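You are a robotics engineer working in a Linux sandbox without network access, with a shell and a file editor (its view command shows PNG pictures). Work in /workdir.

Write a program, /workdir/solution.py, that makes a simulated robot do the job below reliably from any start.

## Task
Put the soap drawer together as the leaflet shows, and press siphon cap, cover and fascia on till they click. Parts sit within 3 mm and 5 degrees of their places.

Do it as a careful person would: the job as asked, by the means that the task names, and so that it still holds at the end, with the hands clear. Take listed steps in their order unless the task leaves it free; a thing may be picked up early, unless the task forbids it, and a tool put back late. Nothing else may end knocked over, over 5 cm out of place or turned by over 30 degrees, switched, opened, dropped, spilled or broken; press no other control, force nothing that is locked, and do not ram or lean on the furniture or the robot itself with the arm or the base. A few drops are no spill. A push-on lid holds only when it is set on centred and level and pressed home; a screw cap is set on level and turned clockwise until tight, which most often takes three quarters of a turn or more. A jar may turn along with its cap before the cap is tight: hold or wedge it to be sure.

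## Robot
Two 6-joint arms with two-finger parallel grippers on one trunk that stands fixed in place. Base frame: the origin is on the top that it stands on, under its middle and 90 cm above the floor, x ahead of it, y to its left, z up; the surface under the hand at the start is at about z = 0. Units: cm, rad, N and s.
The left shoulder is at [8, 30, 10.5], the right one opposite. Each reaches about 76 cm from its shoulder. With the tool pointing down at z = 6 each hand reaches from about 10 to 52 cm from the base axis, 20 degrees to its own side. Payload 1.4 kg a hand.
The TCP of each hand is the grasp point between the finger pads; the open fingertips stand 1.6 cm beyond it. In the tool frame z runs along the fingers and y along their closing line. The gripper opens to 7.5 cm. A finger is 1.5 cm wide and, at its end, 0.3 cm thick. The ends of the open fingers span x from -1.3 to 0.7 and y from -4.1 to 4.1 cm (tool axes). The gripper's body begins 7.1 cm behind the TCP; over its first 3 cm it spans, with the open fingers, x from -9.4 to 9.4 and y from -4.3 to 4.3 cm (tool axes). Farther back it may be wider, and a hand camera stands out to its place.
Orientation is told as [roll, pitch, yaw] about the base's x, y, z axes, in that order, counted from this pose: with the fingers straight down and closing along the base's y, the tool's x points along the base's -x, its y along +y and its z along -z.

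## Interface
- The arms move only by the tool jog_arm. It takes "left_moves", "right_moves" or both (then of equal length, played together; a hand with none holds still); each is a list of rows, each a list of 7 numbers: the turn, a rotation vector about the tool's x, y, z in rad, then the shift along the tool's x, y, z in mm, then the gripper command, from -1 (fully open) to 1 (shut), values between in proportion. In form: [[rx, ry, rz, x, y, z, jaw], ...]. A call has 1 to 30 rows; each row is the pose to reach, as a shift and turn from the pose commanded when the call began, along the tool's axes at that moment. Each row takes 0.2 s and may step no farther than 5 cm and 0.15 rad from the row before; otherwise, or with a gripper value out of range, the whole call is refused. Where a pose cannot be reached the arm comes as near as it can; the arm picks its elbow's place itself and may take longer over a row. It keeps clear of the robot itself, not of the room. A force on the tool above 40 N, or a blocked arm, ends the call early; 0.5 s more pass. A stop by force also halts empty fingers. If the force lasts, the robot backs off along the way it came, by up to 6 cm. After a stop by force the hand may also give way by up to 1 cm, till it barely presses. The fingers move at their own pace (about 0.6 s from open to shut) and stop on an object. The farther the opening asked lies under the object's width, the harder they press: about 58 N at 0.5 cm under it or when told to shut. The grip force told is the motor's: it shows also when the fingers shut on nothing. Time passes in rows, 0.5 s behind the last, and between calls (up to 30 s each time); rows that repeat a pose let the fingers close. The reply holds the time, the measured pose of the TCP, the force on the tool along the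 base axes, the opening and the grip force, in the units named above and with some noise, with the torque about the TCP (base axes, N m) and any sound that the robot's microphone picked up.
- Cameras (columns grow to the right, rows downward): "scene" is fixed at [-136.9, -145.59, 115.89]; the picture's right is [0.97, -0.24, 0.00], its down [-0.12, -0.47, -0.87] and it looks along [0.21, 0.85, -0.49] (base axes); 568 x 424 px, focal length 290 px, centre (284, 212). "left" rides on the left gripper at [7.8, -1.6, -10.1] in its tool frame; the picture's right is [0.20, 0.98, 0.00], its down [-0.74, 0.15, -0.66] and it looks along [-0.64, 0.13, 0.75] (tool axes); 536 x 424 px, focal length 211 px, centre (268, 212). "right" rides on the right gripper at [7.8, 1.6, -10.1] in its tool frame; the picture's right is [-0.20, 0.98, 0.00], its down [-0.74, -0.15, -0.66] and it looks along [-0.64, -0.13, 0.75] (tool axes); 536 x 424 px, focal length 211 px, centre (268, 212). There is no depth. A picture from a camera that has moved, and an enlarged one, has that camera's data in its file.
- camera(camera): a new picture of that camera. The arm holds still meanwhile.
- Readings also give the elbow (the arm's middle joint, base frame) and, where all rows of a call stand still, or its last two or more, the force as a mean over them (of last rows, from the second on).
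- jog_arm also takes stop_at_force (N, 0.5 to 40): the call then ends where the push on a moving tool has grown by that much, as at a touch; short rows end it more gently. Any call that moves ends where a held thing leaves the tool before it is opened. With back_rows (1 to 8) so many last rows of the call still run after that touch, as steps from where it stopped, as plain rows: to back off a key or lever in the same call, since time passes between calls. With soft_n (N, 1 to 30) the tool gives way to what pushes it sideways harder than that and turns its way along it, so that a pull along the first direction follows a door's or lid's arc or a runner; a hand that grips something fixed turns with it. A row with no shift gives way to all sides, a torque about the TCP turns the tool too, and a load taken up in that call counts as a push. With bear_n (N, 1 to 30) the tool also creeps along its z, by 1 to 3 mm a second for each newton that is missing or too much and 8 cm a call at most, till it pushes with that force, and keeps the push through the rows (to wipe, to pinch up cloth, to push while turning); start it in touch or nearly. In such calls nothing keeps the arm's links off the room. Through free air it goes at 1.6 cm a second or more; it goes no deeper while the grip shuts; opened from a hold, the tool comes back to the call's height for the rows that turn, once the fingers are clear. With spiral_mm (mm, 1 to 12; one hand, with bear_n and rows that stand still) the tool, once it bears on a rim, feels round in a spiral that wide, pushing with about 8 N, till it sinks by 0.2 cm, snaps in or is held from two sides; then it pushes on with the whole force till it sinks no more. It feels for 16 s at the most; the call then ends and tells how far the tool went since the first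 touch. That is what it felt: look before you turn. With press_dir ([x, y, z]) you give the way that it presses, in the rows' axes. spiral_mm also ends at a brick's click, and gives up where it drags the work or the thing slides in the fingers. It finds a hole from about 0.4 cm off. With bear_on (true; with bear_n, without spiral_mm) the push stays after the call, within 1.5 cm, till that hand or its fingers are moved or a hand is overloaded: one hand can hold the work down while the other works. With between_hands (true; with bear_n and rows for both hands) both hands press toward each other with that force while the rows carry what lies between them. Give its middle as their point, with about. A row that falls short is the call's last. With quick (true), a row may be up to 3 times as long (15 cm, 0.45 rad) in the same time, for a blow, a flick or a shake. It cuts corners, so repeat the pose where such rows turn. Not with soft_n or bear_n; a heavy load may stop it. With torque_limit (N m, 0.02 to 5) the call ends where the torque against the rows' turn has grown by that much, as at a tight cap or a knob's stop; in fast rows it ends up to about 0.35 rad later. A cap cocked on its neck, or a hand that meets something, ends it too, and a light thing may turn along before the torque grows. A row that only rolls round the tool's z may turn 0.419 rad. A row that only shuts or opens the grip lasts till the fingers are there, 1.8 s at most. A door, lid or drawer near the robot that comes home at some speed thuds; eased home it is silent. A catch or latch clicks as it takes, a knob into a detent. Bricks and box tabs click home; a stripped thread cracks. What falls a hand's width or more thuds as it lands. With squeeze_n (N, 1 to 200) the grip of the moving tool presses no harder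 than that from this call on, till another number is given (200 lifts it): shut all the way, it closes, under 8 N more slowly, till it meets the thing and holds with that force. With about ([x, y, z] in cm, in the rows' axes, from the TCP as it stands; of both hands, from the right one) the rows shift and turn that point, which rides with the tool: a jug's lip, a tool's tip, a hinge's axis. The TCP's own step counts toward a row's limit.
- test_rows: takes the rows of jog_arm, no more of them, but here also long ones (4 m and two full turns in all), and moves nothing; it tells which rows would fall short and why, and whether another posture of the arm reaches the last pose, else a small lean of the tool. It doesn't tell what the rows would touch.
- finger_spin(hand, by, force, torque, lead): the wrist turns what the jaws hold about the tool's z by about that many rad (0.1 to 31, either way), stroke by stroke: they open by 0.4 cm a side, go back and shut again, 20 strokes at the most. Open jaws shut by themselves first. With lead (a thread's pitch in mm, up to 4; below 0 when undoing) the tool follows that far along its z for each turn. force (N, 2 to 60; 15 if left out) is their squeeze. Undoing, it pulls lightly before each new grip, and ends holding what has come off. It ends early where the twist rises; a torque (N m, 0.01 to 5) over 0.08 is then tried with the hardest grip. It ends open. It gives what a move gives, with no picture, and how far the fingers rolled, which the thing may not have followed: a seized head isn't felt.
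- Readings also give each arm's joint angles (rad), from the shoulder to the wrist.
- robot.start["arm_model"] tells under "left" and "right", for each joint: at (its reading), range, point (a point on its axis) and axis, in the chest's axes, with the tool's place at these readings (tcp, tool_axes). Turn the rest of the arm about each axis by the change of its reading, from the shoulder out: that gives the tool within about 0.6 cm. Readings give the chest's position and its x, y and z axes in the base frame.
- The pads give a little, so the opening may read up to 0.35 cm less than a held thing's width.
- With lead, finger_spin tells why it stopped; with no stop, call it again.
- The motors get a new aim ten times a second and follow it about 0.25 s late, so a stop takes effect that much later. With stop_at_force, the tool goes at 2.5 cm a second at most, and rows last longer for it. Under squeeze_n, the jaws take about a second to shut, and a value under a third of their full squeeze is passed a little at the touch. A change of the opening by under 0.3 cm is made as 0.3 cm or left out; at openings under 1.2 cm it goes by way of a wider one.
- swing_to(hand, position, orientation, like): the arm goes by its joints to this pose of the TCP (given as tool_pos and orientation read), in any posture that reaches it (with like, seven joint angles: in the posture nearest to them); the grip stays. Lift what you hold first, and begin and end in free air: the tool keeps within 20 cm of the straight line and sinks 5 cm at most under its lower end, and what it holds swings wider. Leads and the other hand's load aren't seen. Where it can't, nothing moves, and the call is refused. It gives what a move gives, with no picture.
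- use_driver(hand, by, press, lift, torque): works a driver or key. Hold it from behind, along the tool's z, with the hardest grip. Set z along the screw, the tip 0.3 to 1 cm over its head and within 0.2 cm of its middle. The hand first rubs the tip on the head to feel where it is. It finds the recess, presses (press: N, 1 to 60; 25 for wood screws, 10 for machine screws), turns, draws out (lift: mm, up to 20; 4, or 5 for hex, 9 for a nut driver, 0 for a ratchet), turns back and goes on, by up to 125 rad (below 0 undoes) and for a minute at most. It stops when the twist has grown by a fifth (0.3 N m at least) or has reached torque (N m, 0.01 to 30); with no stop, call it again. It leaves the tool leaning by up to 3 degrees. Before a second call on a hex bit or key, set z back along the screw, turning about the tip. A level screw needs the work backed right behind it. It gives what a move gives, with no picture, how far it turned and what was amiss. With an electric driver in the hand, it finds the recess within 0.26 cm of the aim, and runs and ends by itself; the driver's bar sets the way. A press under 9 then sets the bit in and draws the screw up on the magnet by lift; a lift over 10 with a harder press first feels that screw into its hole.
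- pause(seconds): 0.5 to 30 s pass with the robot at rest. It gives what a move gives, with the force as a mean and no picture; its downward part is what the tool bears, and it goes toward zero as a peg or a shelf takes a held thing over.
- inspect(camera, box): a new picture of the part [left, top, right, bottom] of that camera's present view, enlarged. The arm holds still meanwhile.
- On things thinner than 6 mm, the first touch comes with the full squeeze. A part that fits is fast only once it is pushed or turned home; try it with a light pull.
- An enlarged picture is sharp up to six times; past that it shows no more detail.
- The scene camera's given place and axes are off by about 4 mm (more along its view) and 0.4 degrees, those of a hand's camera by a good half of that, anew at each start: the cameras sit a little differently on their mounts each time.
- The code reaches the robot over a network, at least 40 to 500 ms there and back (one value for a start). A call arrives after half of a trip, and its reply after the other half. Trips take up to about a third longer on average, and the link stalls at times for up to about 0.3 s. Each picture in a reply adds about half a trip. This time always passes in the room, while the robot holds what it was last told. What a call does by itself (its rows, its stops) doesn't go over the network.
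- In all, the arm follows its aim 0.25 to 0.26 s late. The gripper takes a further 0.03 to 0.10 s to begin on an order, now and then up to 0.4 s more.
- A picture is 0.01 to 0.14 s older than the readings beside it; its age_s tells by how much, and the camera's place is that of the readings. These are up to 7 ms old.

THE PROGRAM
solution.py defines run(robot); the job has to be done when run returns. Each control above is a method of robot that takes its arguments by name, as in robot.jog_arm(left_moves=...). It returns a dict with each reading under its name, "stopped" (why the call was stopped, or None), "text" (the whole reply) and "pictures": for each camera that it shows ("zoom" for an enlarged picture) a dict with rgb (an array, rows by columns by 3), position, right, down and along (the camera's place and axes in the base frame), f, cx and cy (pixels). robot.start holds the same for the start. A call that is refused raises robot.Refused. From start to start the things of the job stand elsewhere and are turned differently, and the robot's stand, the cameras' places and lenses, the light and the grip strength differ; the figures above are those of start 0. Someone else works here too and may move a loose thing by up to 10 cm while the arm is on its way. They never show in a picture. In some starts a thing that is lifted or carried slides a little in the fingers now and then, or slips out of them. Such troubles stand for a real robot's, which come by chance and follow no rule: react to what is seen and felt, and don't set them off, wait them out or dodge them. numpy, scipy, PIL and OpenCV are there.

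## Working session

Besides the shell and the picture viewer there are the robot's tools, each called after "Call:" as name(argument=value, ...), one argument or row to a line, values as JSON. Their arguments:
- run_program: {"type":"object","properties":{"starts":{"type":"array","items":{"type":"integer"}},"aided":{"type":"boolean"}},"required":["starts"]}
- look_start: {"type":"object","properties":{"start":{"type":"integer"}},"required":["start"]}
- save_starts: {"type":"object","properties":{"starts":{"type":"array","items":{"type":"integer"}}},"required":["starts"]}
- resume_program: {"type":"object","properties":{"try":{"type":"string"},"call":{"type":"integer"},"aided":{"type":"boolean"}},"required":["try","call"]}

Start 0 reads:
time_s: 0.0
left_tool_pos: [39.72, 29.62, 11.97]
left_orientation: [-0.007, 0.021, 0.0]
left_contact_force: [0.6, 0.1, 1.2]
left_wrist_torque: [-0.01, -0.03, 0.03]
left_opening: 7.5
left_finger_force: 0.0
left_joint angles: [0.007, 0.449, 0.0, 1.299, 1.415, 1.564, 0.007]
left_elbow: [19.5, 29.92, 34.31]
right_tool_pos: [39.83, -29.65, 12.0]
right_orientation: [0.005, 0.03, 0.002]
right_contact_force: [-0.4, 0.6, 0.5]
right_wrist_torque: [0.02, 0.01, 0.0]
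right_opening: 7.5
right_finger_force: 0.1
right_joint angles: [0.007, 0.461, 0.0, 1.281, 1.429, 1.566, 0.005]
right_elbow: [19.79, -29.91, 34.08]
chest position: [-0.01, 0.01, 10.5]
chest axes: [[1.0, 0.0, 0.0], [0.0, 1.0, 0.0], [0.0, 0.0, 1.0]]
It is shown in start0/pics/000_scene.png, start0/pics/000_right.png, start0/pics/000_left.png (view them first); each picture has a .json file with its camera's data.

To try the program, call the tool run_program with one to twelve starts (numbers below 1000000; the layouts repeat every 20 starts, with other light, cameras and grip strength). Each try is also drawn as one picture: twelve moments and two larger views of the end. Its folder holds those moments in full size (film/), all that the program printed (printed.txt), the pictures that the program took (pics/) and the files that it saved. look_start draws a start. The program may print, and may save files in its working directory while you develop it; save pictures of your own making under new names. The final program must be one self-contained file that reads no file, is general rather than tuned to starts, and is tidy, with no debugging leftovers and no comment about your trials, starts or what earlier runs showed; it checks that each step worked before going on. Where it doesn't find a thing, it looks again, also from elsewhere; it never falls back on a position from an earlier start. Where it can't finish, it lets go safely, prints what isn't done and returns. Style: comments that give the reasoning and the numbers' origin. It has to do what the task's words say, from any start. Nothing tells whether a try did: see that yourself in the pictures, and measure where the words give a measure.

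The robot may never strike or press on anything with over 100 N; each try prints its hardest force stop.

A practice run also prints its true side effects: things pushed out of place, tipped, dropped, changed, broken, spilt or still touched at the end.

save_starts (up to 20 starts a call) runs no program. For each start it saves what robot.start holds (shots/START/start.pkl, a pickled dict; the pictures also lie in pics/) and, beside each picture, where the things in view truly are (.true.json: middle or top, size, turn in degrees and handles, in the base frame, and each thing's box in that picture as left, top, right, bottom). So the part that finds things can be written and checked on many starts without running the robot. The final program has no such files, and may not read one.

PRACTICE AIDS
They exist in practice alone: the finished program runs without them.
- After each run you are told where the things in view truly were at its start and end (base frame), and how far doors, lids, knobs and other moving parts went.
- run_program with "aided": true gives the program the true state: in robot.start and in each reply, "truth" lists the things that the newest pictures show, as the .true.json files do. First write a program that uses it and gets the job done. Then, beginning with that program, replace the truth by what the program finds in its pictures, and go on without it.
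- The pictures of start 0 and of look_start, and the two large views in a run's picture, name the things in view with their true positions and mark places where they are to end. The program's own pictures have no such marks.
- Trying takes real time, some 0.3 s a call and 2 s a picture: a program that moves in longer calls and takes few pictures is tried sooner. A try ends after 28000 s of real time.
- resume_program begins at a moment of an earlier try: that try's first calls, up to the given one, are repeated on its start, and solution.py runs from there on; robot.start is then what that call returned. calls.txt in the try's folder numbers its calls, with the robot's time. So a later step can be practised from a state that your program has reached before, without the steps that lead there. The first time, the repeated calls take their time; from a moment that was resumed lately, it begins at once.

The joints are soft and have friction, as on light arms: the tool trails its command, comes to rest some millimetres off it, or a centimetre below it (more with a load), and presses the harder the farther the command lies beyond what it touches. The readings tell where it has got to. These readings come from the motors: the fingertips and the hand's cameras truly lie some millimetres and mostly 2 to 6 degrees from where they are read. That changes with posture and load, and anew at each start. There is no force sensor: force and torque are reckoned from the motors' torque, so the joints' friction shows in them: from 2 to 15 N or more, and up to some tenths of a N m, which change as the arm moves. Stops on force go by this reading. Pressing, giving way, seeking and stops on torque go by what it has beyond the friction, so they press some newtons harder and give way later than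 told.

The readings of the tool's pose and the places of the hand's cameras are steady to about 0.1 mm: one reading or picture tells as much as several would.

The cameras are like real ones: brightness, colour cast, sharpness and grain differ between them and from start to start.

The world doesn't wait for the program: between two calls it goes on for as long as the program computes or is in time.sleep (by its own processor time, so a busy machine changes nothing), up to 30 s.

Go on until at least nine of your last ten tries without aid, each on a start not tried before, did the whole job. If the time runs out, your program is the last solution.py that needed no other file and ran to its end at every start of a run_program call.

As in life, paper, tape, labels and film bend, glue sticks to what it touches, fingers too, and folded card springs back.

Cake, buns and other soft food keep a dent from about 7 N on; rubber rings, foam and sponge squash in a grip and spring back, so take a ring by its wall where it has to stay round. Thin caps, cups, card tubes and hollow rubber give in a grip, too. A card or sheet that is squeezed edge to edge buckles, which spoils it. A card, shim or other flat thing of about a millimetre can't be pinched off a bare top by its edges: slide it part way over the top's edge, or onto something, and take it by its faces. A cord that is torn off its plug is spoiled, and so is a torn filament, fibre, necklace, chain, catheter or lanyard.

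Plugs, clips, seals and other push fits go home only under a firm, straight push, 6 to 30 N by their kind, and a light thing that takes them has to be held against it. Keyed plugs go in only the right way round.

```bash
cd /workdir; ls -laR . | head -50; cat start0/pics/*.json; nproc; free -g; python3 --version
```

```text
.:
total 16
drwxr-xr-x  4 agent agent 4096 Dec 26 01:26 .
drwxr-xr-x 22 root  root  4096 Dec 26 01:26 ..
drwxr-xr-x  2 agent agent 4096 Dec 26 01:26 pics
drwxr-xr-x  3 agent agent 4096 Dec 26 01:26 start0

./pics:
total 8
drwxr-xr-x 2 agent agent 4096 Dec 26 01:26 .
drwxr-xr-x 4 agent agent 4096 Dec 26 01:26 ..

./start0:
total 12
drwxr-xr-x 3 agent agent 4096 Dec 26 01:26 .
drwxr-xr-x 4 agent agent 4096 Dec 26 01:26 ..
drwxr-xr-x 2 agent agent 4096 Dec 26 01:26 pics

./start0/pics:
total 1108
drwxr-xr-x 2 agent agent   4096 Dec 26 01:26 .
drwxr-xr-x 3 agent agent   4096 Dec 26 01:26 ..
-rw-r--r-- 1 agent agent    191 Jan  1  1970 000_left.json
-rw-r--r-- 1 agent agent 282951 Jan  1  1970 000_left.png
-rw-r--r-- 1 agent agent    197 Jan  1  1970 000_right.json
-rw-r--r-- 1 agent agent 319849 Jan  1  1970 000_right.png
-rw-r--r-- 1 agent agent    198 Jan  1  1970 000_scene.json
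-rw-r--r-- 1 agent agent 499917 Jan  1  1970 000_scene.png
{"position": [32.13, 28.0, 22.17], "right": [-0.2024, 0.9793, -0.002], "down": [0.7521, 0.1568, 0.64], "along": [0.6271, 0.128, -0.7683], "f": 211.1, "cx": 268.0, "cy": 212.0, "age_s": 0.077}{"position": [32.34, -28.09, 22.47], "right": [0.2024, 0.9793, -0.0002], "down": [0.7572, -0.1563, 0.6342], "along": [0.621, -0.1286, -0.7732], "f": 211.1, "cx": 268.0, "cy": 212.0, "age_s": 0.082}{"position": [-136.9, -145.59, 115.89], "right": [0.9701, -0.2426, 0.0], "down": [-0.1182, -0.4725, -0.8734], "along": [0.2119, 0.8473, -0.487], "f": 290.0, "cx": 284.0, "cy": 212.0, "age_s": 0.095}2
               total        used        free      shared  buff/cache   available
Mem:               3           0           3           0           0           3
Swap:              0           0           0
Python 3.13.15
```

View /workdir/start0/pics/000_scene.png

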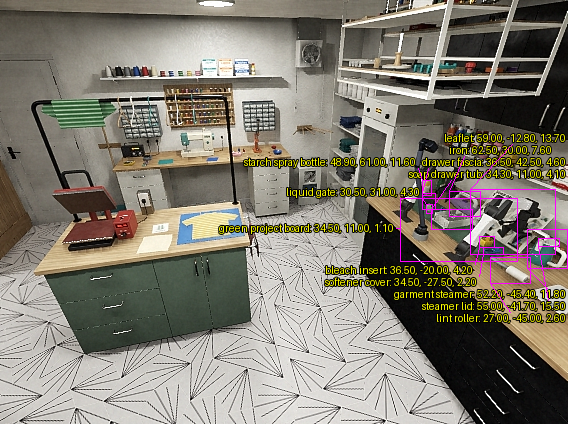

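View /workdir/start0/pics/000_right.png

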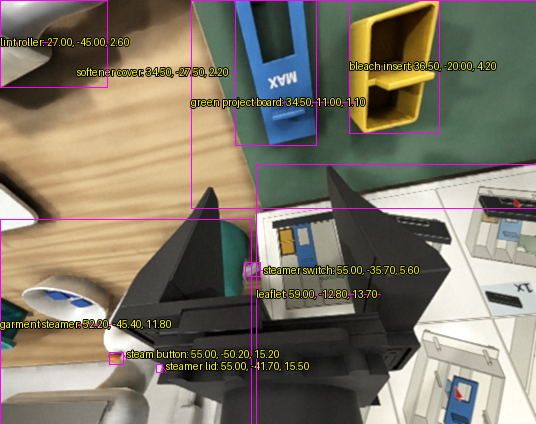

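View /workdir/start0/pics/000_left.png

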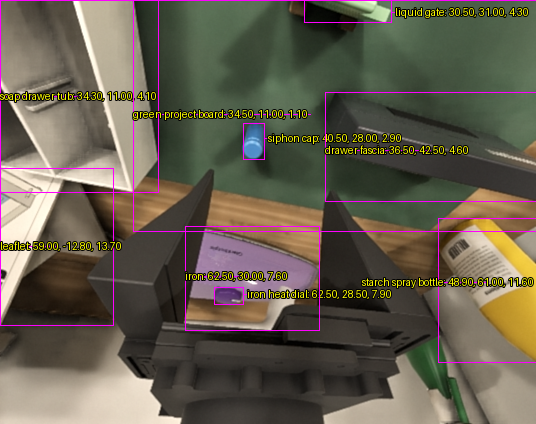

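Call:
save_starts(
  starts=[0,1,2,3,4,5,6,7,8,9,10,11,12,13,14,15,16,17,18,19],
)

```text
shots/0: start.pkl, pics/000_scene.true.json, pics/000_right.true.json, pics/000_left.true.json
shots/1: start.pkl, pics/000_scene.true.json, pics/000_right.true.json, pics/000_left.true.json
shots/2: start.pkl, pics/000_scene.true.json, pics/000_right.true.json, pics/000_left.true.json
shots/3: start.pkl, pics/000_scene.true.json, pics/000_right.true.json, pics/000_left.true.json
shots/4: start.pkl, pics/000_scene.true.json, pics/000_right.true.json, pics/000_left.true.json
shots/5: start.pkl, pics/000_scene.true.json, pics/000_right.true.json, pics/000_left.true.json
shots/6: start.pkl, pics/000_scene.true.json, pics/000_right.true.json, pics/000_left.true.json
shots/7: start.pkl, pics/000_scene.true.json, pics/000_right.true.json, pics/000_left.true.json
shots/8: start.pkl, pics/000_scene.true.json, pics/000_right.true.json, pics/000_left.true.json
shots/9: start.pkl, pics/000_scene.true.json, pics/000_right.true.json, pics/000_left.true.json
shots/10: start.pkl, pics/000_scene.true.json, pics/000_right.true.json, pics/000_left.true.json
shots/11: start.pkl, pics/000_scene.true.json, pics/000_right.true.json, pics/000_left.true.json
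shots/12: start.pkl, pics/000_scene.true.json, pics/000_right.true.json, pics/000_left.true.json
shots/13: start.pkl, pics/000_scene.true.json, pics/000_right.true.json, pics/000_left.true.json
shots/14: start.pkl, pics/000_scene.true.json, pics/000_right.true.json, pics/000_left.true.json
shots/15: start.pkl, pics/000_scene.true.json, pics/000_right.true.json, pics/000_left.true.json
shots/16: start.pkl, pics/000_scene.true.json, pics/000_right.true.json, pics/000_left.true.json
shots/17: start.pkl, pics/000_scene.true.json, pics/000_right.true.json, pics/000_left.true.json
shots/18: start.pkl, pics/000_scene.true.json, pics/000_right.true.json, pics/000_left.true.json
shots/19: start.pkl, pics/000_scene.true.json, pics/000_right.true.json, pics/000_left.true.json
```

```bash
cd /workdir; ls shots/0 shots/0/pics; python3 -c "
import json,pickle
for c in ['scene','left','right']:
    d=json.load(open(f'shots/0/pics/000_{c}.true.json'))
    print(c, type(d))
    for e in (d if isinstance(d,list) else d.items()): print('  ',e)
s=pickle.load(open('shots/0/start.pkl','rb'))
for k,v in s.items():
    if k=='pictures':
        for c,p in v.items(): print(c,{a:(b if a!='rgb' else b.shape) for a,b in p.items()})
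    else: print(k,':',v)
"; pip list 2>/dev/null
```

```text
shots/0:
pics
start.pkl

shots/0/pics:
000_left.json
000_left.png
000_left.true.json
000_right.json
000_right.png
000_right.true.json
000_scene.json
000_scene.png
000_scene.true.json
scene <class 'dict'>
   ('time_s', 0.0)
   ('things', [{'name': 'soap drawer tub', 'centre': [34.3, 11.0, 4.1], 'size': [15.0, 22.4, 6.4], 'yaw': -90.0, 'tilt': 0, 'foot_top_z': [0.9, 7.3], 'box': [431, 209, 472, 229]}, {'name': 'liquid gate', 'centre': [30.5, 31.0, 4.3], 'size': [5.4, 0.5, 6.8], 'yaw': -90.0, 'tilt': 0, 'foot_top_z': [0.9, 7.7], 'box': [426, 204, 432, 213]}, {'name': 'bleach insert', 'centre': [36.5, -20.0, 4.2], 'size': [4.0, 7.0, 6.6], 'yaw': -90.0, 'tilt': 0, 'foot_top_z': [0.9, 7.5], 'box': [479, 236, 494, 247]}, {'name': 'siphon cap', 'centre': [40.5, 28.0, 2.9], 'size': [1.7, 1.7, 3.9], 'yaw': -90.0, 'tilt': 0, 'foot_top_z': [0.9, 4.8]}, {'name': 'softener cover', 'centre': [34.5, -27.5, 2.2], 'size': [4.6, 12.0, 2.6], 'yaw': -90.0, 'tilt': 0, 'foot_top_z': [0.9, 3.5], 'box': [483, 247, 503, 254]}, {'name': 'drawer fascia', 'centre': [36.5, 42.5, 4.6], 'size': [17.0, 2.2, 7.4], 'yaw': -90.0, 'tilt': 0, 'foot_top_z': [0.9, 8.3], 'box': [422, 193, 435, 209]}, {'name': 'steamer switch', 'centre': [55.0, -35.7, 5.6], 'handles': [[55.0, -35.2, 5.4]], 'moves': 'turns', 'axis': [1.0, 0.0, 0.0], 'pivot': [55.0, -36.5, 6.0], 'now': -0.0, 'shut_open': [0.0, 50.0]}, {'name': 'garment steamer', 'centre': [52.2, -45.4, 11.8], 'size': [17.8, 16.7, 23.6], 'yaw': -90.0, 'tilt': 0, 'foot_top_z': [0.0, 23.6], 'box': [527, 229, 567, 268]}, {'name': 'steamer lid', 'centre': [55.0, -41.7, 15.5], 'handles': [[55.0, -36.0, 15.6]], 'moves': 'turns', 'axis': [1.0, 0.0, 0.0], 'pivot': [55.0, -46.6, 15.5], 'now': -0.0, 'shut_open': [0.0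, 95.0], 'box': [538, 238, 559, 246]}, {'name': 'green project board', 'centre': [34.5, 11.0, 1.1], 'size': [88.0, 29.0, 2.1], 'yaw': -90.0, 'tilt': 0, 'foot_top_z': [0.0, 2.1], 'box': [400, 198, 517, 261]}, {'name': 'iron heat dial', 'centre': [62.5, 28.5, 7.9], 'handles': [[62.5, 28.5, 8.0]], 'moves': 'turns', 'axis': [0.0, 0.0, -1.0], 'pivot': [62.5, 28.5, 7.4], 'now': 0.0, 'shut_open': [0.0, 270.0]}, {'name': 'iron', 'centre': [62.5, 30.0, 7.6], 'size': [28.0, 11.5, 15.1], 'yaw': -90.0, 'tilt': 0, 'foot_top_z': [0.0, 15.1], 'handles': [[62.5, 29.0, 12.9]], 'box': [449, 191, 480, 216]}, {'name': 'lint roller', 'centre': [27.0, -45.0, 2.6], 'size': [21.7, 5.1, 5.1], 'yaw': -85.0, 'tilt': 0, 'foot_top_z': [0.0, 5.1], 'handles': [[26.5, -39.4, 2.6]], 'box': [490, 257, 530, 283]}, {'name': 'leaflet', 'centre': [59.0, -12.8, 13.7], 'size': [42.0, 19.3, 27.4], 'yaw': -90.0, 'tilt': 0, 'foot_top_z': [0.0, 27.4], 'box': [470, 189, 555, 254]}, {'name': 'steam button', 'centre': [55.0, -50.2, 15.2], 'handles': [[55.0, -50.2, 15.4]], 'moves': 'slides', 'axis': [0.0, 0.0, -1.0], 'now': -0.0, 'shut_open': [0.0, 0.3]}, {'name': 'starch spray bottle', 'centre': [48.9, 61.0, 11.6], 'size': [8.2, 5.0, 23.2], 'yaw': -170.0, 'tilt': 0, 'foot_top_z': [0.0, 23.2], 'box': [422, 180, 431, 195]}])
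left <class 'dict'>
   ('time_s', 0.0)
   ('things', [{'name': 'soap drawer tub', 'centre': [34.3, 11.0, 4.1], 'size': [15.0, 22.4, 6.4], 'yaw': -90.0, 'tilt': 0, 'foot_top_z': [0.9, 7.3], 'box': [0, 0, 158, 192]}, {'name': 'liquid gate', 'centre': [30.5, 31.0, 4.3], 'size': [5.4, 0.5, 6.8], 'yaw': -90.0, 'tilt': 0, 'foot_top_z': [0.9, 7.7], 'box': [304, 0, 391, 22]}, {'name': 'bleach insert', 'centre': [36.5, -20.0, 4.2], 'size': [4.0, 7.0, 6.6], 'yaw': -90.0, 'tilt': 0, 'foot_top_z': [0.9, 7.5]}, {'name': 'siphon cap', 'centre': [40.5, 28.0, 2.9], 'size': [1.7, 1.7, 3.9], 'yaw': -90.0, 'tilt': 0, 'foot_top_z': [0.9, 4.8], 'box': [243, 123, 264, 159]}, {'name': 'softener cover', 'centre': [34.5, -27.5, 2.2], 'size': [4.6, 12.0, 2.6], 'yaw': -90.0, 'tilt': 0, 'foot_top_z': [0.9, 3.5]}, {'name': 'drawer fascia', 'centre': [36.5, 42.5, 4.6], 'size': [17.0, 2.2, 7.4], 'yaw': -90.0, 'tilt': 0, 'foot_top_z': [0.9, 8.3], 'box': [325, 92, 536, 201]}, {'name': 'steamer switch', 'centre': [55.0, -35.7, 5.6], 'handles': [[55.0, -35.2, 5.4]], 'moves': 'turns', 'axis': [1.0, 0.0, 0.0], 'pivot': [55.0, -36.5, 6.0], 'now': -0.0, 'shut_open': [0.0, 50.0]}, {'name': 'garment steamer', 'centre': [52.2, -45.4, 11.8], 'size': [17.8, 16.7, 23.6], 'yaw': -90.0, 'tilt': 0, 'foot_top_z': [0.0, 23.6]}, {'name': 'steamer lid', 'centre': [55.0, -41.7, 15.5], 'handles': [[55.0, -36.0, 15.6]], 'moves': 'turns', 'axis': [1.0, 0.0, 0.0], 'pivot': [55.0, -46.6, 15.5], 'now': -0.0, 'shut_open': [0.0, 95.0]}, {'name': 'green project board', 'centre': [34.5, 11.0, 1.1], 'size': [88.0, 29.0, 2.1], 'yaw': -90.0, 'tilt': 0, 'foot_top_z': [0.0, 2.1], 'box': [133, 0, 536, 231]}, {'name': 'iron heat dial', 'centre': [62.5, 28.5, 7.9], 'handles': [[62.5, 28.5, 8.0]], 'moves': 'turns', 'axis': [0.0, 0.0, -1.0],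 'pivot': [62.5, 28.5, 7.4], 'now': 0.0, 'shut_open': [0.0, 270.0], 'box': [214, 287, 243, 304]}, {'name': 'iron', 'centre': [62.5, 30.0, 7.6], 'size': [28.0, 11.5, 15.1], 'yaw': -90.0, 'tilt': 0, 'foot_top_z': [0.0, 15.1], 'handles': [[62.5, 29.0, 12.9]], 'box': [185, 226, 319, 330]}, {'name': 'lint roller', 'centre': [27.0, -45.0, 2.6], 'size': [21.7, 5.1, 5.1], 'yaw': -85.0, 'tilt': 0, 'foot_top_z': [0.0, 5.1], 'handles': [[26.5, -39.4, 2.6]]}, {'name': 'leaflet', 'centre': [59.0, -12.8, 13.7], 'size': [42.0, 19.3, 27.4], 'yaw': -90.0, 'tilt': 0, 'foot_top_z': [0.0, 27.4], 'box': [0, 168, 113, 325]}, {'name': 'steam button', 'centre': [55.0, -50.2, 15.2], 'handles': [[55.0, -50.2, 15.4]], 'moves': 'slides', 'axis': [0.0, 0.0, -1.0], 'now': -0.0, 'shut_open': [0.0, 0.3]}, {'name': 'starch spray bottle', 'centre': [48.9, 61.0, 11.6], 'size': [8.2, 5.0, 23.2], 'yaw': -170.0, 'tilt': 0, 'foot_top_z': [0.0, 23.2], 'box': [438, 218, 536, 362]}])
right <class 'dict'>
   ('time_s', 0.0)
   ('things', [{'name': 'soap drawer tub', 'centre': [34.3, 11.0, 4.1], 'size': [15.0, 22.4, 6.4], 'yaw': -90.0, 'tilt': 0, 'foot_top_z': [0.9, 7.3]}, {'name': 'liquid gate', 'centre': [30.5, 31.0, 4.3], 'size': [5.4, 0.5, 6.8], 'yaw': -90.0, 'tilt': 0, 'foot_top_z': [0.9, 7.7]}, {'name': 'bleach insert', 'centre': [36.5, -20.0, 4.2], 'size': [4.0, 7.0, 6.6], 'yaw': -90.0, 'tilt': 0, 'foot_top_z': [0.9, 7.5], 'box': [349, 0, 439, 133]}, {'name': 'siphon cap', 'centre': [40.5, 28.0, 2.9], 'size': [1.7, 1.7, 3.9], 'yaw': -90.0, 'tilt': 0, 'foot_top_z': [0.9, 4.8]}, {'name': 'softener cover', 'centre': [34.5, -27.5, 2.2], 'size': [4.6, 12.0, 2.6], 'yaw': -90.0, 'tilt': 0, 'foot_top_z': [0.9, 3.5], 'box': [235, 0, 316, 145]}, {'name': 'drawer fascia', 'centre': [36.5, 42.5, 4.6], 'size': [17.0, 2.2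, 7.4], 'yaw': -90.0, 'tilt': 0, 'foot_top_z': [0.9, 8.3]}, {'name': 'steamer switch', 'centre': [55.0, -35.7, 5.6], 'handles': [[55.0, -35.2, 5.4]], 'moves': 'turns', 'axis': [1.0, 0.0, 0.0], 'pivot': [55.0, -36.5, 6.0], 'now': -0.0, 'shut_open': [0.0, 50.0], 'box': [245, 262, 260, 276]}, {'name': 'garment steamer', 'centre': [52.2, -45.4, 11.8], 'size': [17.8, 16.7, 23.6], 'yaw': -90.0, 'tilt': 0, 'foot_top_z': [0.0, 23.6], 'box': [0, 219, 251, 424]}, {'name': 'steamer lid', 'centre': [55.0, -41.7, 15.5], 'handles': [[55.0, -36.0, 15.6]], 'moves': 'turns', 'axis': [1.0, 0.0, 0.0], 'pivot': [55.0, -46.6, 15.5], 'now': -0.0, 'shut_open': [0.0, 95.0], 'box': [156, 364, 162, 372]}, {'name': 'green project board', 'centre': [34.5, 11.0, 1.1], 'size': [88.0, 29.0, 2.1], 'yaw': -90.0, 'tilt': 0, 'foot_top_z': [0.0, 2.1], 'box': [191, 0, 536, 208]}, {'name': 'iron heat dial', 'centre': [62.5, 28.5, 7.9], 'handles': [[62.5, 28.5, 8.0]], 'moves': 'turns', 'axis': [0.0, 0.0, -1.0], 'pivot': [62.5, 28.5, 7.4], 'now': 0.0, 'shut_open': [0.0, 270.0]}, {'name': 'iron', 'centre': [62.5, 30.0, 7.6], 'size': [28.0, 11.5, 15.1], 'yaw': -90.0, 'tilt': 0, 'foot_top_z': [0.0, 15.1], 'handles': [[62.5, 29.0, 12.9]]}, {'name': 'lint roller', 'centre': [27.0, -45.0, 2.6], 'size': [21.7, 5.1, 5.1], 'yaw': -85.0, 'tilt': 0, 'foot_top_z': [0.0, 5.1], 'handles': [[26.5, -39.4, 2.6]], 'box': [0, 0, 107, 87]}, {'name': 'leaflet', 'centre': [59.0, -12.8, 13.7], 'size': [42.0, 19.3, 27.4], 'yaw': -90.0, 'tilt': 0, 'foot_top_z': [0.0, 27.4], 'box': [256, 164, 536, 424]}, {'name': 'steam button', 'centre': [55.0, -50.2, 15.2], 'handles': [[55.0, -50.2, 15.4]], 'moves': 'slides', 'axis': [0.0, 0.0, -1.0], 'now': -0.0, 'shut_open': [0.0, 0.3], 'box': [109, 352, 123, 364]}, {'name': 'starch spray bottle',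 'centre': [48.9, 61.0, 11.6], 'size': [8.2, 5.0, 23.2], 'yaw': -170.0, 'tilt': 0, 'foot_top_z': [0.0, 23.2]}])
stopped : None
text : time_s: 0.0
left_tool_pos: [39.72, 29.62, 11.97]
left_orientation: [-0.007, 0.021, 0.0]
left_contact_force: [0.6, 0.1, 1.2]
left_wrist_torque: [-0.01, -0.03, 0.03]
left_opening: 7.5
left_finger_force: 0.0
left_joint angles: [0.007, 0.449, 0.0, 1.299, 1.415, 1.564, 0.007]
left_elbow: [19.5, 29.92, 34.31]
right_tool_pos: [39.83, -29.65, 12.0]
right_orientation: [0.005, 0.03, 0.002]
right_contact_force: [-0.4, 0.6, 0.5]
right_wrist_torque: [0.02, 0.01, 0.0]
right_opening: 7.5
right_finger_force: 0.1
right_joint angles: [0.007, 0.461, 0.0, 1.281, 1.429, 1.566, 0.005]
right_elbow: [19.79, -29.91, 34.08]
chest position: [-0.01, 0.01, 10.5]
chest axes: [[1.0, 0.0, 0.0], [0.0, 1.0, 0.0], [0.0, 0.0, 1.0]]
time_s : 0.0
left_tool_pos : [39.72, 29.62, 11.97]
left_orientation : [-0.007, 0.021, 0.0]
left_contact_force : [0.6, 0.1, 1.2]
left_wrist_torque : [-0.01, -0.03, 0.03]
left_opening : 7.5
left_finger_force : 0.0
left_joint angles : [0.007, 0.449, 0.0, 1.299, 1.415, 1.564, 0.007]
left_elbow : [19.5, 29.92, 34.31]
right_tool_pos : [39.83, -29.65, 12.0]
right_orientation : [0.005, 0.03, 0.002]
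right_contact_force : [-0.4, 0.6, 0.5]
right_wrist_torque : [0.02, 0.01, 0.0]
right_opening : 7.5
right_finger_force : 0.1
right_joint angles : [0.007, 0.461, 0.0, 1.281, 1.429, 1.566, 0.005]
right_elbow : [19.79, -29.91, 34.08]
chest position : [-0.01, 0.01, 10.5]
chest axes : [[1.0, 0.0, 0.0], [0.0, 1.0, 0.0], [0.0, 0.0, 1.0]]
scene {'position': array([-136.9 , -145.59,  115.89]), 'right': array([ 0.9701, -0.2426,  0.    ]), 'down': array([-0.1182, -0.4725, -0.8734]), 'along': array([ 0.2119,  0.8473, -0.487 ]), 'f': 290.0, 'cx': 284.0, 'cy': 212.0, 'age_s': 0.095, 'rgb': (424, 568, 3)}
right {'position': array([ 32.34, -28.09,  22.47]), 'right': array([ 2.024e-01,  9.793e-01, -2.000e-04]), 'down': array([ 0.7572, -0.1563,  0.6342]), 'along': array([ 0.621 , -0.1286, -0.7732]), 'f': 211.1, 'cx': 268.0, 'cy': 212.0, 'age_s': 0.082, 'rgb': (424, 536, 3)}
left {'position': array([32.13, 28.  , 22.17]), 'right': array([-0.2024,  0.9793, -0.002 ]), 'down': array([0.7521, 0.1568, 0.64  ]), 'along': array([ 0.6271,  0.128 , -0.7683]), 'f': 211.1, 'cx': 268.0, 'cy': 212.0, 'age_s': 0.077, 'rgb': (424, 536, 3)}
arm_model : {'left': {'at': [0.00698, 0.44907, 0.0, 1.29852, 1.41581, 1.56382, 0.00681], 'range': [[-2.58309, 3.01942], [-1.53589, 2.05949], [0.0, 0.0], [0.03491, 3.05433], [-1.53589, 1.53589], [0.03491, 3.10669], [-2.05949, 2.05949]], 'point': [[6.0, 30.0, -4.09], [8.0, 29.98, 0.0], [8.0, 29.98, 0.0], [19.46, 29.9, 23.79], [44.63, 29.73, 25.39], [48.42, 29.71, 17.9], [44.39, 29.71, 14.46]], 'axis': [[0.0, 0.0, -1.0], [0.0069, 1.0, 0.0], [0.0, 0.0, 0.0], [0.0069, 1.0, 0.0], [0.0069, 1.0, 0.0], [0.9997, -0.0069, -0.0217], [0.0218, 0.0068, 0.9997]], 'slides': [False, False, False, False, False, False, False], 'tcp': [39.71, 29.62, 1.46], 'tool_axes': [[-0.9998, 0.0001, 0.0218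], [-0.0001, 1.0, -0.0068], [-0.0218, -0.0068, -0.9997]]}, 'right': {'at': [0.00681, 0.46129, 0.0, 1.2809, 1.42873, 1.56504, 0.00559], 'range': [[-2.58309, 3.01942], [-1.53589, 2.05949], [0.0, 0.0], [0.03491, 3.05433], [-1.53589, 1.53589], [0.03491, 3.10669], [-2.05949, 2.05949]], 'point': [[6.0, -30.0, -4.09], [8.0, -29.98, 0.0], [8.0, -29.98, 0.0], [19.75, -29.9, 23.64], [44.91, -29.73, 25.38], [48.65, -29.71, 17.86], [44.59, -29.71, 14.45]], 'axis': [[0.0, 0.0, 1.0], [-0.0069, 1.0, 0.0], [0.0, 0.0, 0.0], [-0.0069, 1.0, 0.0], [-0.0069, 1.0, 0.0], [-0.9995, -0.0069, 0.0293], [-0.0294, 0.0056, -0.9996]], 'slides': [False, False, False, False, False, False, False], 'tcp': [39.81, -29.65, 1.49], 'tool_axes': [[-0.9996, -0.0012, 0.0294], [-0.001, 1.0, 0.0057], [-0.0294, 0.0056, -0.9996]]}}
```

```bash
cd /workdir; python3 -c "
import json,pickle
for s in range(20):
    d=json.load(open(f'shots/{s}/pics/000_scene.true.json'))['things']
    st=pickle.load(open(f'shots/{s}/start.pkl','rb'))
    print(s, st['left_tool_pos'],st['right_tool_pos'],st['chest position'],'scene',st['pictures']['scene']['position'],st['pictures']['scene']['f'],st['pictures']['left']['f'],st['pictures']['left']['rgb'].shape)
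    for e in d:
        if e['name'] in ('soap drawer tub','liquid gate','bleach insert','siphon cap','softener cover','drawer fascia','leaflet') or 'board' in e['name']:
            print('     ',e['name'][:12],e['centre'],e['size'],e['yaw'],e['tilt'])
    if s>5: break
"; python3 -c "
import numpy, scipy, cv2, PIL; print(numpy.__version__, scipy.__version__, cv2.__version__, PIL.__version__)"; python3 -c "import mujoco"; python3 -c "import matplotlib; print(matplotlib.__version__)"; python3 -c "import torch";  python3 -c "import sklearn"; which gcc g++ cc
```

```text
0 [39.72, 29.62, 11.97] [39.83, -29.65, 12.0] [-0.01, 0.01, 10.5] scene [-136.9  -145.59  115.89] 290.0 211.1 (424, 536, 3)
      soap drawer  [34.3, 11.0, 4.1] [15.0, 22.4, 6.4] -90.0 0
      liquid gate [30.5, 31.0, 4.3] [5.4, 0.5, 6.8] -90.0 0
      bleach inser [36.5, -20.0, 4.2] [4.0, 7.0, 6.6] -90.0 0
      siphon cap [40.5, 28.0, 2.9] [1.7, 1.7, 3.9] -90.0 0
      softener cov [34.5, -27.5, 2.2] [4.6, 12.0, 2.6] -90.0 0
      drawer fasci [36.5, 42.5, 4.6] [17.0, 2.2, 7.4] -90.0 0
      green projec [34.5, 11.0, 1.1] [88.0, 29.0, 2.1] -90.0 0
      leaflet [59.0, -12.8, 13.7] [42.0, 19.3, 27.4] -90.0 0
1 [39.81, 29.66, 11.23] [38.86, -22.02, 11.91] [-0.0, 0.0, 10.51] scene [-77.65 219.28  74.62] 291.6 211.1 (424, 536, 3)
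      soap drawer  [31.4, 16.7, 4.1] [15.0, 22.4, 6.4] -92.0 0
      liquid gate [28.5, 36.9, 4.3] [5.4, 0.5, 6.8] -92.0 0
      bleach inser [32.3, -14.4, 4.2] [4.0, 7.0, 6.6] -92.0 0
      siphon cap [38.4, 33.4, 2.9] [1.7, 1.7, 3.9] -92.0 0
      softener cov [30.0, -21.8, 2.2] [4.6, 12.0, 2.6] -92.0 0
      drawer fasci [35.0, 48.1, 4.6] [17.0, 2.2, 7.4] -92.0 0
      green projec [31.6, 16.7, 1.1] [88.0, 29.0, 2.1] -92.0 0
      leaflet [59.0, -7.8, 13.7] [42.0, 19.3, 27.4] -90.0 0
2 [39.23, 29.63, 11.52] [38.87, -22.04, 11.99] [-0.01, -0.01, 10.48] scene [ -74.72 -165.64   56.93] 263.2 211.1 (424, 536, 3)
      soap drawer  [34.3, 16.0, 4.1] [15.0, 22.4, 6.4] -90.0 0
      liquid gate [30.5, 36.0, 4.3] [5.4, 0.5, 6.8] -90.0 0
      bleach inser [36.5, -15.0, 4.2] [4.0, 7.0, 6.6] -90.0 0
      siphon cap [40.5, 33.0, 2.9] [1.7, 1.7, 3.9] -90.0 0
      softener cov [34.5, -22.5, 2.2] [4.6, 12.0, 2.6] -90.0 0
      drawer fasci [36.5, 47.5, 4.6] [17.0, 2.2, 7.4] -90.0 0
      green projec [34.5, 16.0, 1.1] [88.0, 29.0, 2.1] -90.0 0
      leaflet [59.0, -7.8, 13.7] [42.0, 19.3, 27.4] -90.0 0
3 [26.62, 46.79, 11.22] [39.02, -21.97, 11.97] [-0.02, -0.01, 10.49] scene [ -59.73 -154.1    86.37] 262.5 211.1 (424, 536, 3)
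      soap drawer  [28.5, 16.9, 4.1] [15.0, 22.4, 6.4] -90.0 0
      liquid gate [24.6, 36.9, 4.3] [5.4, 0.5, 6.8] -90.0 0
      bleach inser [30.8, -14.1, 4.2] [4.0, 7.0, 6.6] -90.0 0
      siphon cap [34.7, 34.0, 2.9] [1.7, 1.7, 3.9] -90.0 0
      softener cov [28.8, -21.6, 2.2] [4.6, 12.0, 2.6] -90.0 0
      drawer fasci [30.6, 48.4, 4.6] [17.0, 2.2, 7.4] -90.0 0
      leaflet [54.0, -7.8, 13.7] [42.0, 19.3, 27.4] -90.0 0
      green projec [28.7, 16.9, 1.1] [88.0, 29.0, 2.1] -90.0 0
4 [39.57, 29.71, 11.95] [38.58, -22.1, 12.24] [0.01, 0.0, 10.5] scene [-114.44 -202.07   52.87] 330.5 211.1 (424, 536, 3)
      soap drawer  [34.3, 16.0, 4.1] [15.0, 22.4, 6.4] -90.0 0
      liquid gate [30.5, 36.0, 4.3] [5.4, 0.5, 6.8] -90.0 0
      bleach inser [36.5, -15.0, 4.2] [4.0, 7.0, 6.6] -90.0 0
      siphon cap [40.5, 33.0, 2.9] [1.7, 1.7, 3.9] -90.0 0
      softener cov [34.5, -22.5, 2.2] [4.6, 12.0, 2.6] -90.0 0
      drawer fasci [36.5, 47.5, 4.6] [17.0, 2.2, 7.4] -90.0 0
      green projec [34.5, 16.0, 1.1] [88.0, 29.0, 2.1] -90.0 0
      leaflet [59.0, -7.8, 13.7] [42.0, 19.3, 27.4] -90.0 0
5 [39.79, 29.7, 11.05] [38.89, -22.0, 11.74] [-0.01, -0.0, 10.5] scene [ -36.36 -191.87   69.37] 343.1 211.1 (424, 536, 3)
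      soap drawer  [33.4, 17.1, 4.1] [15.0, 22.4, 6.4] -90.0 0
      liquid gate [29.7, 37.1, 4.3] [5.4, 0.5, 6.8] -90.0 0
      bleach inser [35.4, -14.0, 4.2] [4.0, 7.0, 6.6] -90.0 0
      siphon cap [39.7, 34.0, 2.9] [1.7, 1.7, 3.9] -90.0 0
      softener cov [33.4, -21.4, 2.2] [4.6, 12.0, 2.6] -90.0 0
      drawer fasci [35.7, 48.5, 4.6] [17.0, 2.2, 7.4] -90.0 0
      green projec [33.6, 17.1, 1.1] [88.0, 29.0, 2.1] -90.0 0
      leaflet [59.0, -7.8, 13.7] [42.0, 19.3, 27.4] -90.0 0
6 [39.77, 29.67, 10.75] [38.89, -22.04, 11.65] [-0.01, -0.0, 10.51] scene [ -33.37 -120.47  136.1 ] 278.4 211.1 (424, 536, 3)
      soap drawer  [33.1, 16.5, 4.1] [15.0, 22.4, 6.4] -91.0 0
      liquid gate [29.8, 36.6, 4.3] [5.4, 0.5, 6.8] -91.0 0
      bleach inser [34.5, -14.5, 4.2] [4.0, 7.0, 6.6] -91.0 0
      siphon cap [39.7, 33.4, 2.9] [1.7, 1.7, 3.9] -91.0 0
      softener cov [32.3, -22.0, 2.2] [4.6, 12.0, 2.6] -91.0 0
      drawer fasci [36.0, 48.0, 4.6] [17.0, 2.2, 7.4] -91.0 0
      green projec [33.3, 16.5, 1.1] [88.0, 29.0, 2.1] -91.0 0
      leaflet [59.0, -7.8, 13.7] [42.0, 19.3, 27.4] -90.0 0
2.3.5 1.16.1 4.12.0 12.3.0Traceback (most recent call last):
  File "<string>", line 1, in <module>
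    import matplotlib; print(matplotlib.__version__)
    ^^^^^^^^^^^^^^^^^
ModuleNotFoundError: No module named 'matplotlib'
Traceback (most recent call last):
  File "<string>", line 1, in <module>
    import torch
ModuleNotFoundError: No module named 'torch'
Traceback (most recent call last):
  File "<string>", line 1, in <module>
    import sklearn
ModuleNotFoundError: No module named 'sklearn'
which: no gcc in (/usr/local/sbin:/usr/local/bin:/usr/sbin:/usr/bin:/sbin:/bin)
which: no g++ in (/usr/local/sbin:/usr/local/bin:/usr/sbin:/usr/bin:/sbin:/bin)
which: no cc in (/usr/local/sbin:/usr/local/bin:/usr/sbin:/usr/bin:/sbin:/bin)
```

```bash
cd /workdir; mkdir -p tools view; python3 -c "
import json,pickle,numpy as np
for s in range(20):
    d=json.load(open(f'shots/{s}/pics/000_scene.true.json'))['things']
    st=pickle.load(open(f'shots/{s}/start.pkl','rb'))
    D={e['name']:e for e in d}
    t=D['soap drawer tub']; a=np.radians(t['yaw']+90); R=np.array([[np.cos(a),np.sin(a)],[-np.sin(a),np.cos(a)]])
    out=f'{s:2d} tub {t[\"centre\"]} {t[\"yaw\"]:.0f} '
    for n in ('liquid gate','bleach insert','siphon cap','softener cover','drawer fascia'):
        e=D[n]; out+=f'{n[:4]} {np.round(R@(np.array(e[\"centre\"][:2])-t[\"centre\"][:2]),1)} {e[\"yaw\"]-t[\"yaw\"]:.0f} '
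    print(out,'leaf',D['leaflet']['centre'][:2],D['leaflet']['yaw'], 'L',st['left_tool_pos'],'R',st['right_tool_pos'])
    print('        ',[(n[:14],e['centre'][:2],e['foot_top_z'][1]) for n,e in D.items() if 'size' in e and n not in ('soap drawer tub','liquid gate','bleach insert','siphon cap','softener cover','drawer fascia','leaflet') and 'board' not in n], [n for n in D if 'board' in n]) if s<20 and s%4==1 else 0
"
cat > tools/mont.py <<'E'
import sys
from PIL import Image, ImageDraw
def mont(files,out,cols,scale=1.0,labels=None):
    ims=[Image.open(f).convert('RGB') if isinstance(f,str) else f for f in files]
    w=int(max(i.width for i in ims)*scale);h=int(max(i.height for i in ims)*scale)
    rows=(len(ims)+cols-1)//cols
    M=Image.new('RGB',(w*cols,h*rows))
    for k,i in enumerate(ims):
        i=i.resize((int(i.width*scale),int(i.height*scale)),Image.LANCZOS)
        if labels: ImageDraw.Draw(i).text((3,3),str(labels[k]),fill=(255,0,255))
        M.paste(i,((k%cols)*w,(k//cols)*h))
    M.save(out)
if __name__=='__main__':
    mont(sys.argv[4:],sys.argv[1],int(sys.argv[2]),float(sys.argv[3]),[f.split('/')[-1][:-4] for f in sys.argv[4:]])
E
python3 -c "
import sys; sys.path.insert(0,'tools')
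from mont import mont
mont([f'shots/{s}/pics/000_left.png' for s in range(20)],'view/l.png',5,0.6,list(range(20)))
mont([f'shots/{s}/pics/000_right.png' for s in range(20)],'view/r.png',5,0.6,list(range(20)))
"
```

```text
 0 tub [34.3, 11.0, 4.1] -90 liqu [-3.8 20. ] 0 blea [  2.2 -31. ] 0 siph [ 6.2 17. ] 0 soft [  0.2 -38.5] 0 draw [ 2.2 31.5] 0  leaf [59.0, -12.8] -90.0 L [39.72, 29.62, 11.97] R [39.83, -29.65, 12.0]
 1 tub [31.4, 16.7, 4.1] -92 liqu [-3.6 20.1] 0 blea [  2. -31.] 0 siph [ 6.4 16.9] 0 soft [ -0.1 -38.5] 0 draw [ 2.5 31.5] 0  leaf [59.0, -7.8] -90.0 L [39.81, 29.66, 11.23] R [38.86, -22.02, 11.91]
         [('garment steame', [52.2, -40.4], 23.6), ('iron', [62.5, 35.0], 15.1), ('lint roller', [27.0, -40.0], 5.1)] ['green project board']
 2 tub [34.3, 16.0, 4.1] -90 liqu [-3.8 20. ] 0 blea [  2.2 -31. ] 0 siph [ 6.2 17. ] 0 soft [  0.2 -38.5] 0 draw [ 2.2 31.5] 0  leaf [59.0, -7.8] -90.0 L [39.23, 29.63, 11.52] R [38.87, -22.04, 11.99]
 3 tub [28.5, 16.9, 4.1] -90 liqu [-3.9 20. ] 0 blea [  2.3 -31. ] 0 siph [ 6.2 17.1] 0 soft [  0.3 -38.5] 0 draw [ 2.1 31.5] 0  leaf [54.0, -7.8] -90.0 L [26.62, 46.79, 11.22] R [39.02, -21.97, 11.97]
 4 tub [34.3, 16.0, 4.1] -90 liqu [-3.8 20. ] 0 blea [  2.2 -31. ] 0 siph [ 6.2 17. ] 0 soft [  0.2 -38.5] 0 draw [ 2.2 31.5] 0  leaf [59.0, -7.8] -90.0 L [39.57, 29.71, 11.95] R [38.58, -22.1, 12.24]
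 5 tub [33.4, 17.1, 4.1] -90 liqu [-3.7 20. ] 0 blea [  2.  -31.1] 0 siph [ 6.3 16.9] 0 soft [  0.  -38.5] 0 draw [ 2.3 31.4] 0  leaf [59.0, -7.8] -90.0 L [39.79, 29.7, 11.05] R [38.89, -22.0, 11.74]
         [('garment steame', [52.2, -40.4], 23.6), ('iron', [62.5, 35.0], 15.1), ('lint roller', [27.0, -40.0], 5.1), ('starch spray b', [48.9, 66.0], 23.2)] ['green project board']
 6 tub [33.1, 16.5, 4.1] -91 liqu [-3.7 20. ] 0 blea [  1.9 -31. ] 0 siph [ 6.3 17. ] 0 soft [ -0.1 -38.5] 0 draw [ 2.3 31.5] 0  leaf [59.0, -7.8] -90.0 L [39.77, 29.67, 10.75] R [38.89, -22.04, 11.65]
 7 tub [34.3, 16.0, 4.1] -90 liqu [-3.8 20. ] 0 blea [  2.2 -31. ] 0 siph [ 6.2 17. ] 0 soft [  0.2 -38.5] 0 draw [ 2.2 31.5] 0  leaf [59.0, -7.8] -90.0 L [39.58, 29.64, 11.2] R [38.91, -22.0, 11.9]
 8 tub [33.3, 16.9, 4.1] -90 liqu [-3.7 20. ] 0 blea [  1.9 -31. ] 0 siph [ 6.3 16.9] 0 soft [ -0.1 -38.5] 0 draw [ 2.4 31.4] 0  leaf [59.0, -7.8] -90.0 L [39.85, 29.63, 11.2] R [38.95, -22.04, 11.89]
 9 tub [32.5, 17.0, 4.1] -89 liqu [-3.8 20. ] 0 blea [  2.3 -30.9] 0 siph [ 6.2 17. ] 0 soft [  0.2 -38.5] 0 draw [ 2.2 31.5] 0  leaf [59.0, -7.8] -90.0 L [39.74, 29.62, 11.3] R [38.82, -22.02, 12.02]
         [('garment steame', [52.2, -40.4], 23.6), ('iron', [62.5, 35.0], 15.1), ('lint roller', [27.0, -40.0], 5.1), ('starch spray b', [48.9, 66.0], 23.2)] ['green project board']
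10 tub [34.3, 16.0, 4.1] -90 liqu [-3.8 20. ] 0 blea [  2.2 -31. ] 0 siph [ 6.2 17. ] 0 soft [  0.2 -38.5] 0 draw [ 2.2 31.5] 0  leaf [59.0, -7.8] -90.0 L [39.78, 29.61, 11.12] R [38.91, -22.03, 11.83]
11 tub [34.3, 16.0, 4.1] -90 liqu [-3.8 20. ] 0 blea [  2.2 -31. ] 0 siph [ 6.2 17. ] 0 soft [  0.2 -38.5] 0 draw [ 2.2 31.5] 0  leaf [59.0, -7.8] -90.0 L [39.9, 29.59, 11.29] R [38.94, -21.95, 11.94]
12 tub [34.3, 16.0, 4.1] -90 liqu [-3.8 20. ] 0 blea [  2.2 -31. ] 0 siph [ 6.2 17. ] 0 soft [  0.2 -38.5] 0 draw [ 2.2 31.5] 0  leaf [59.0, -7.8] -90.0 L [39.84, 29.6, 11.19] R [38.88, -22.04, 11.9]Traceback (most recent call last):
  File "<string>", line 10, in <module>
    e=D[n]; out+=f'{n[:4]} {np.round(R@(np.array(e["centre"][:2])-t["centre"][:2]),1)} {e["yaw"]-t["yaw"]:.0f} '
      ~^^^
KeyError: 'liquid gate'
```

View /workdir/view/r.png

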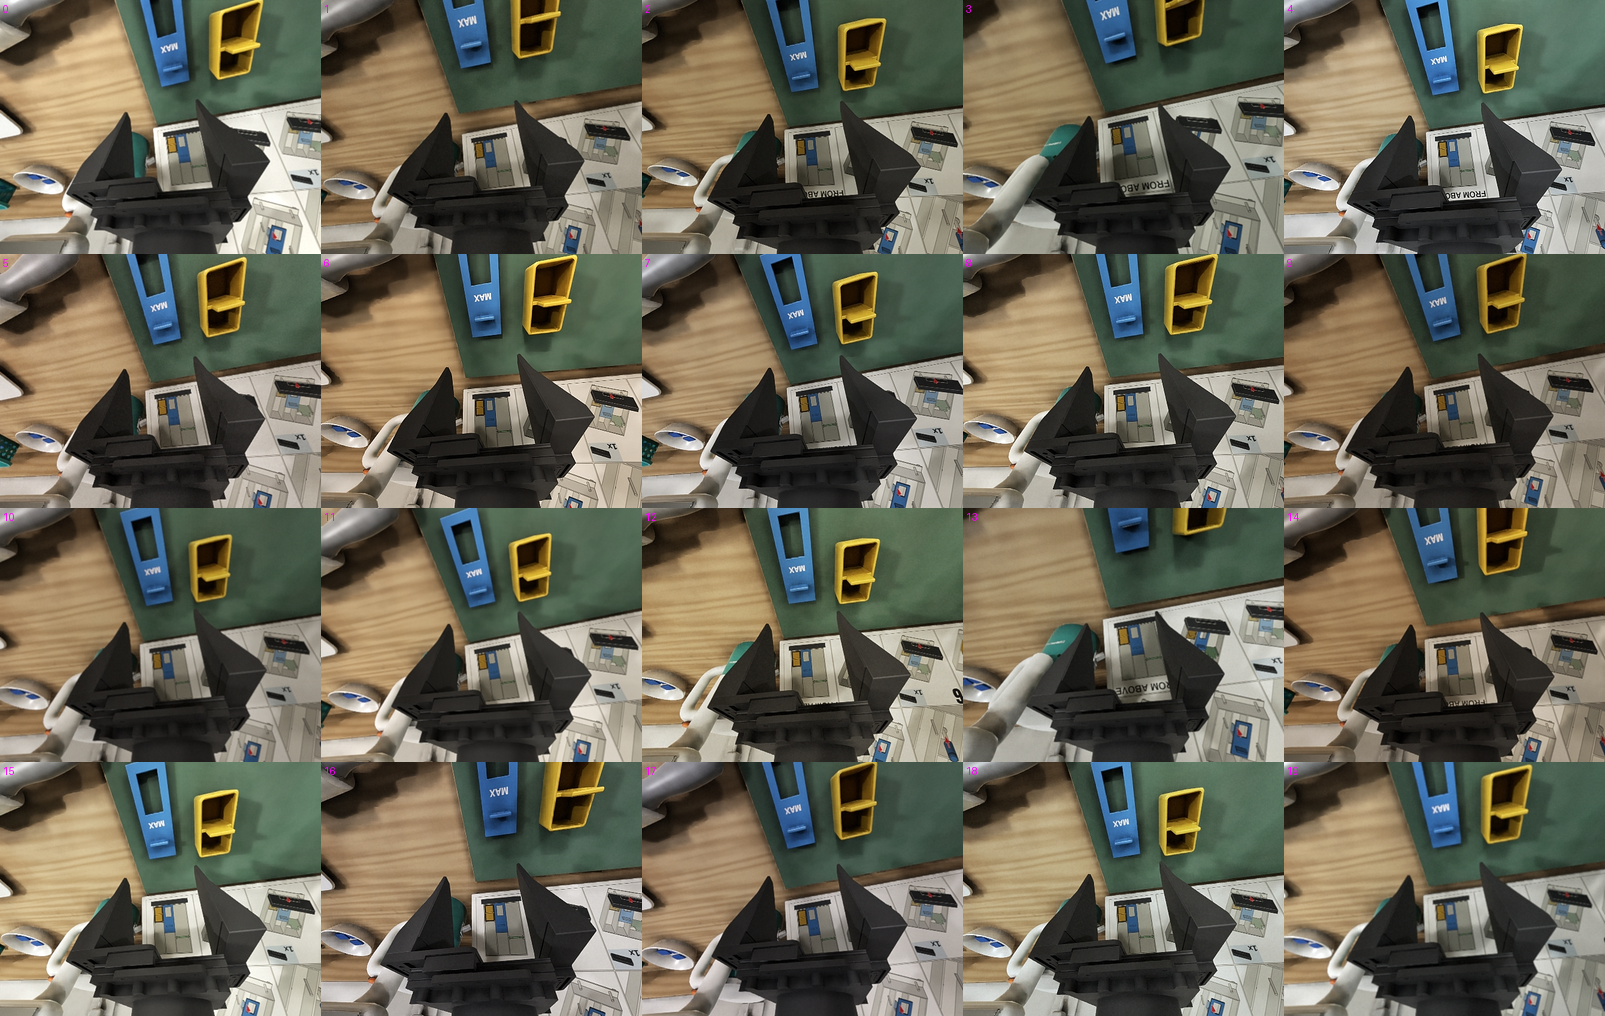

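```bash
cd /workdir; python3 -c "
import json,pickle,numpy as np
for s in range(13,20):
    D={}
    for c in ('scene','left','right'):
        D.update({e['name']:e for e in json.load(open(f'shots/{s}/pics/000_{c}.true.json'))['things']})
    st=pickle.load(open(f'shots/{s}/start.pkl','rb'))
    t=D['soap drawer tub']; a=np.radians(t['yaw']+90); R=np.array([[np.cos(a),np.sin(a)],[-np.sin(a),np.cos(a)]])
    out=f'{s:2d} tub {t[\"centre\"]} {t[\"yaw\"]:.0f} '
    for n in ('liquid gate','bleach insert','siphon cap','softener cover','drawer fascia'):
        if n not in D: continue
        e=D[n]; out+=f'{n[:4]} {np.round(R@(np.array(e[\"centre\"][:2])-t[\"centre\"][:2]),1)} {e[\"yaw\"]-t[\"yaw\"]:.0f} '
    print(out,'leaf',D['leaflet']['centre'][:2],D['leaflet']['yaw'], 'L',st['left_tool_pos'],'R',st['right_tool_pos'])
"
```

```text
13 tub [28.6, 12.1, 4.1] -91 blea [  2.2 -31.1] 0 siph [ 6.1 17. ] 0 soft [  0.3 -38.5] 0 draw [ 2.1 31.4] 0  leaf [54.0, -12.8] -90.0 L [39.8, 29.62, 11.45] R [40.03, -29.68, 12.07]
14 tub [30.9, 16.3, 4.1] -90 liqu [-3.7 20. ] 0 blea [  2. -31.] 0 siph [ 6.3 16.9] 0 soft [  0.  -38.5] 0 draw [ 2.4 31.5] 0  leaf [58.6, -8.3] -91.0 L [39.78, 29.62, 11.19] R [38.88, -21.99, 11.92]
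15 tub [34.3, 16.0, 4.1] -90 liqu [-3.8 20. ] 0 blea [  2.2 -31. ] 0 siph [ 6.2 17. ] 0 soft [  0.2 -38.5] 0 draw [ 2.2 31.5] 0  leaf [59.0, -7.8] -90.0 L [39.78, 29.6, 11.16] R [38.93, -22.05, 11.87]
16 tub [33.0, 11.8, 4.1] -91 liqu [-3.7 20. ] 0 blea [  1.9 -31.1] 0 siph [ 6.3 16.9] 0 soft [ -0.1 -38.5] 0 draw [ 2.4 31.4] 0  leaf [59.0, -12.8] -90.0 L [39.74, 29.58, 10.47] R [39.92, -29.63, 11.75]
17 tub [32.0, 16.2, 4.1] -90 liqu [-3.7 20. ] 0 blea [  2.1 -31. ] 0 siph [ 6.3 17. ] 0 soft [  0.  -38.5] 0 draw [ 2.4 31.5] 0  leaf [59.0, -7.8] -90.0 L [39.8, 29.61, 10.7] R [38.96, -22.01, 11.63]
18 tub [34.3, 16.0, 4.1] -90 liqu [-3.8 20. ] 0 blea [  2.2 -31. ] 0 siph [ 6.2 17. ] 0 soft [  0.2 -38.5] 0 draw [ 2.2 31.5] 0  leaf [59.0, -7.8] -90.0 L [39.79, 29.64, 11.11] R [38.86, -22.06, 11.8]
19 tub [33.1, 16.8, 4.1] -90 liqu [-3.6 20.1] 0 blea [  2. -31.] 0 siph [ 6.3 17. ] 0 soft [ -0.1 -38.5] 0 draw [ 2.4 31.5] 0  leaf [59.0, -7.8] -90.0 L [39.84, 29.64, 11.23] R [38.86, -22.06, 11.9]
```

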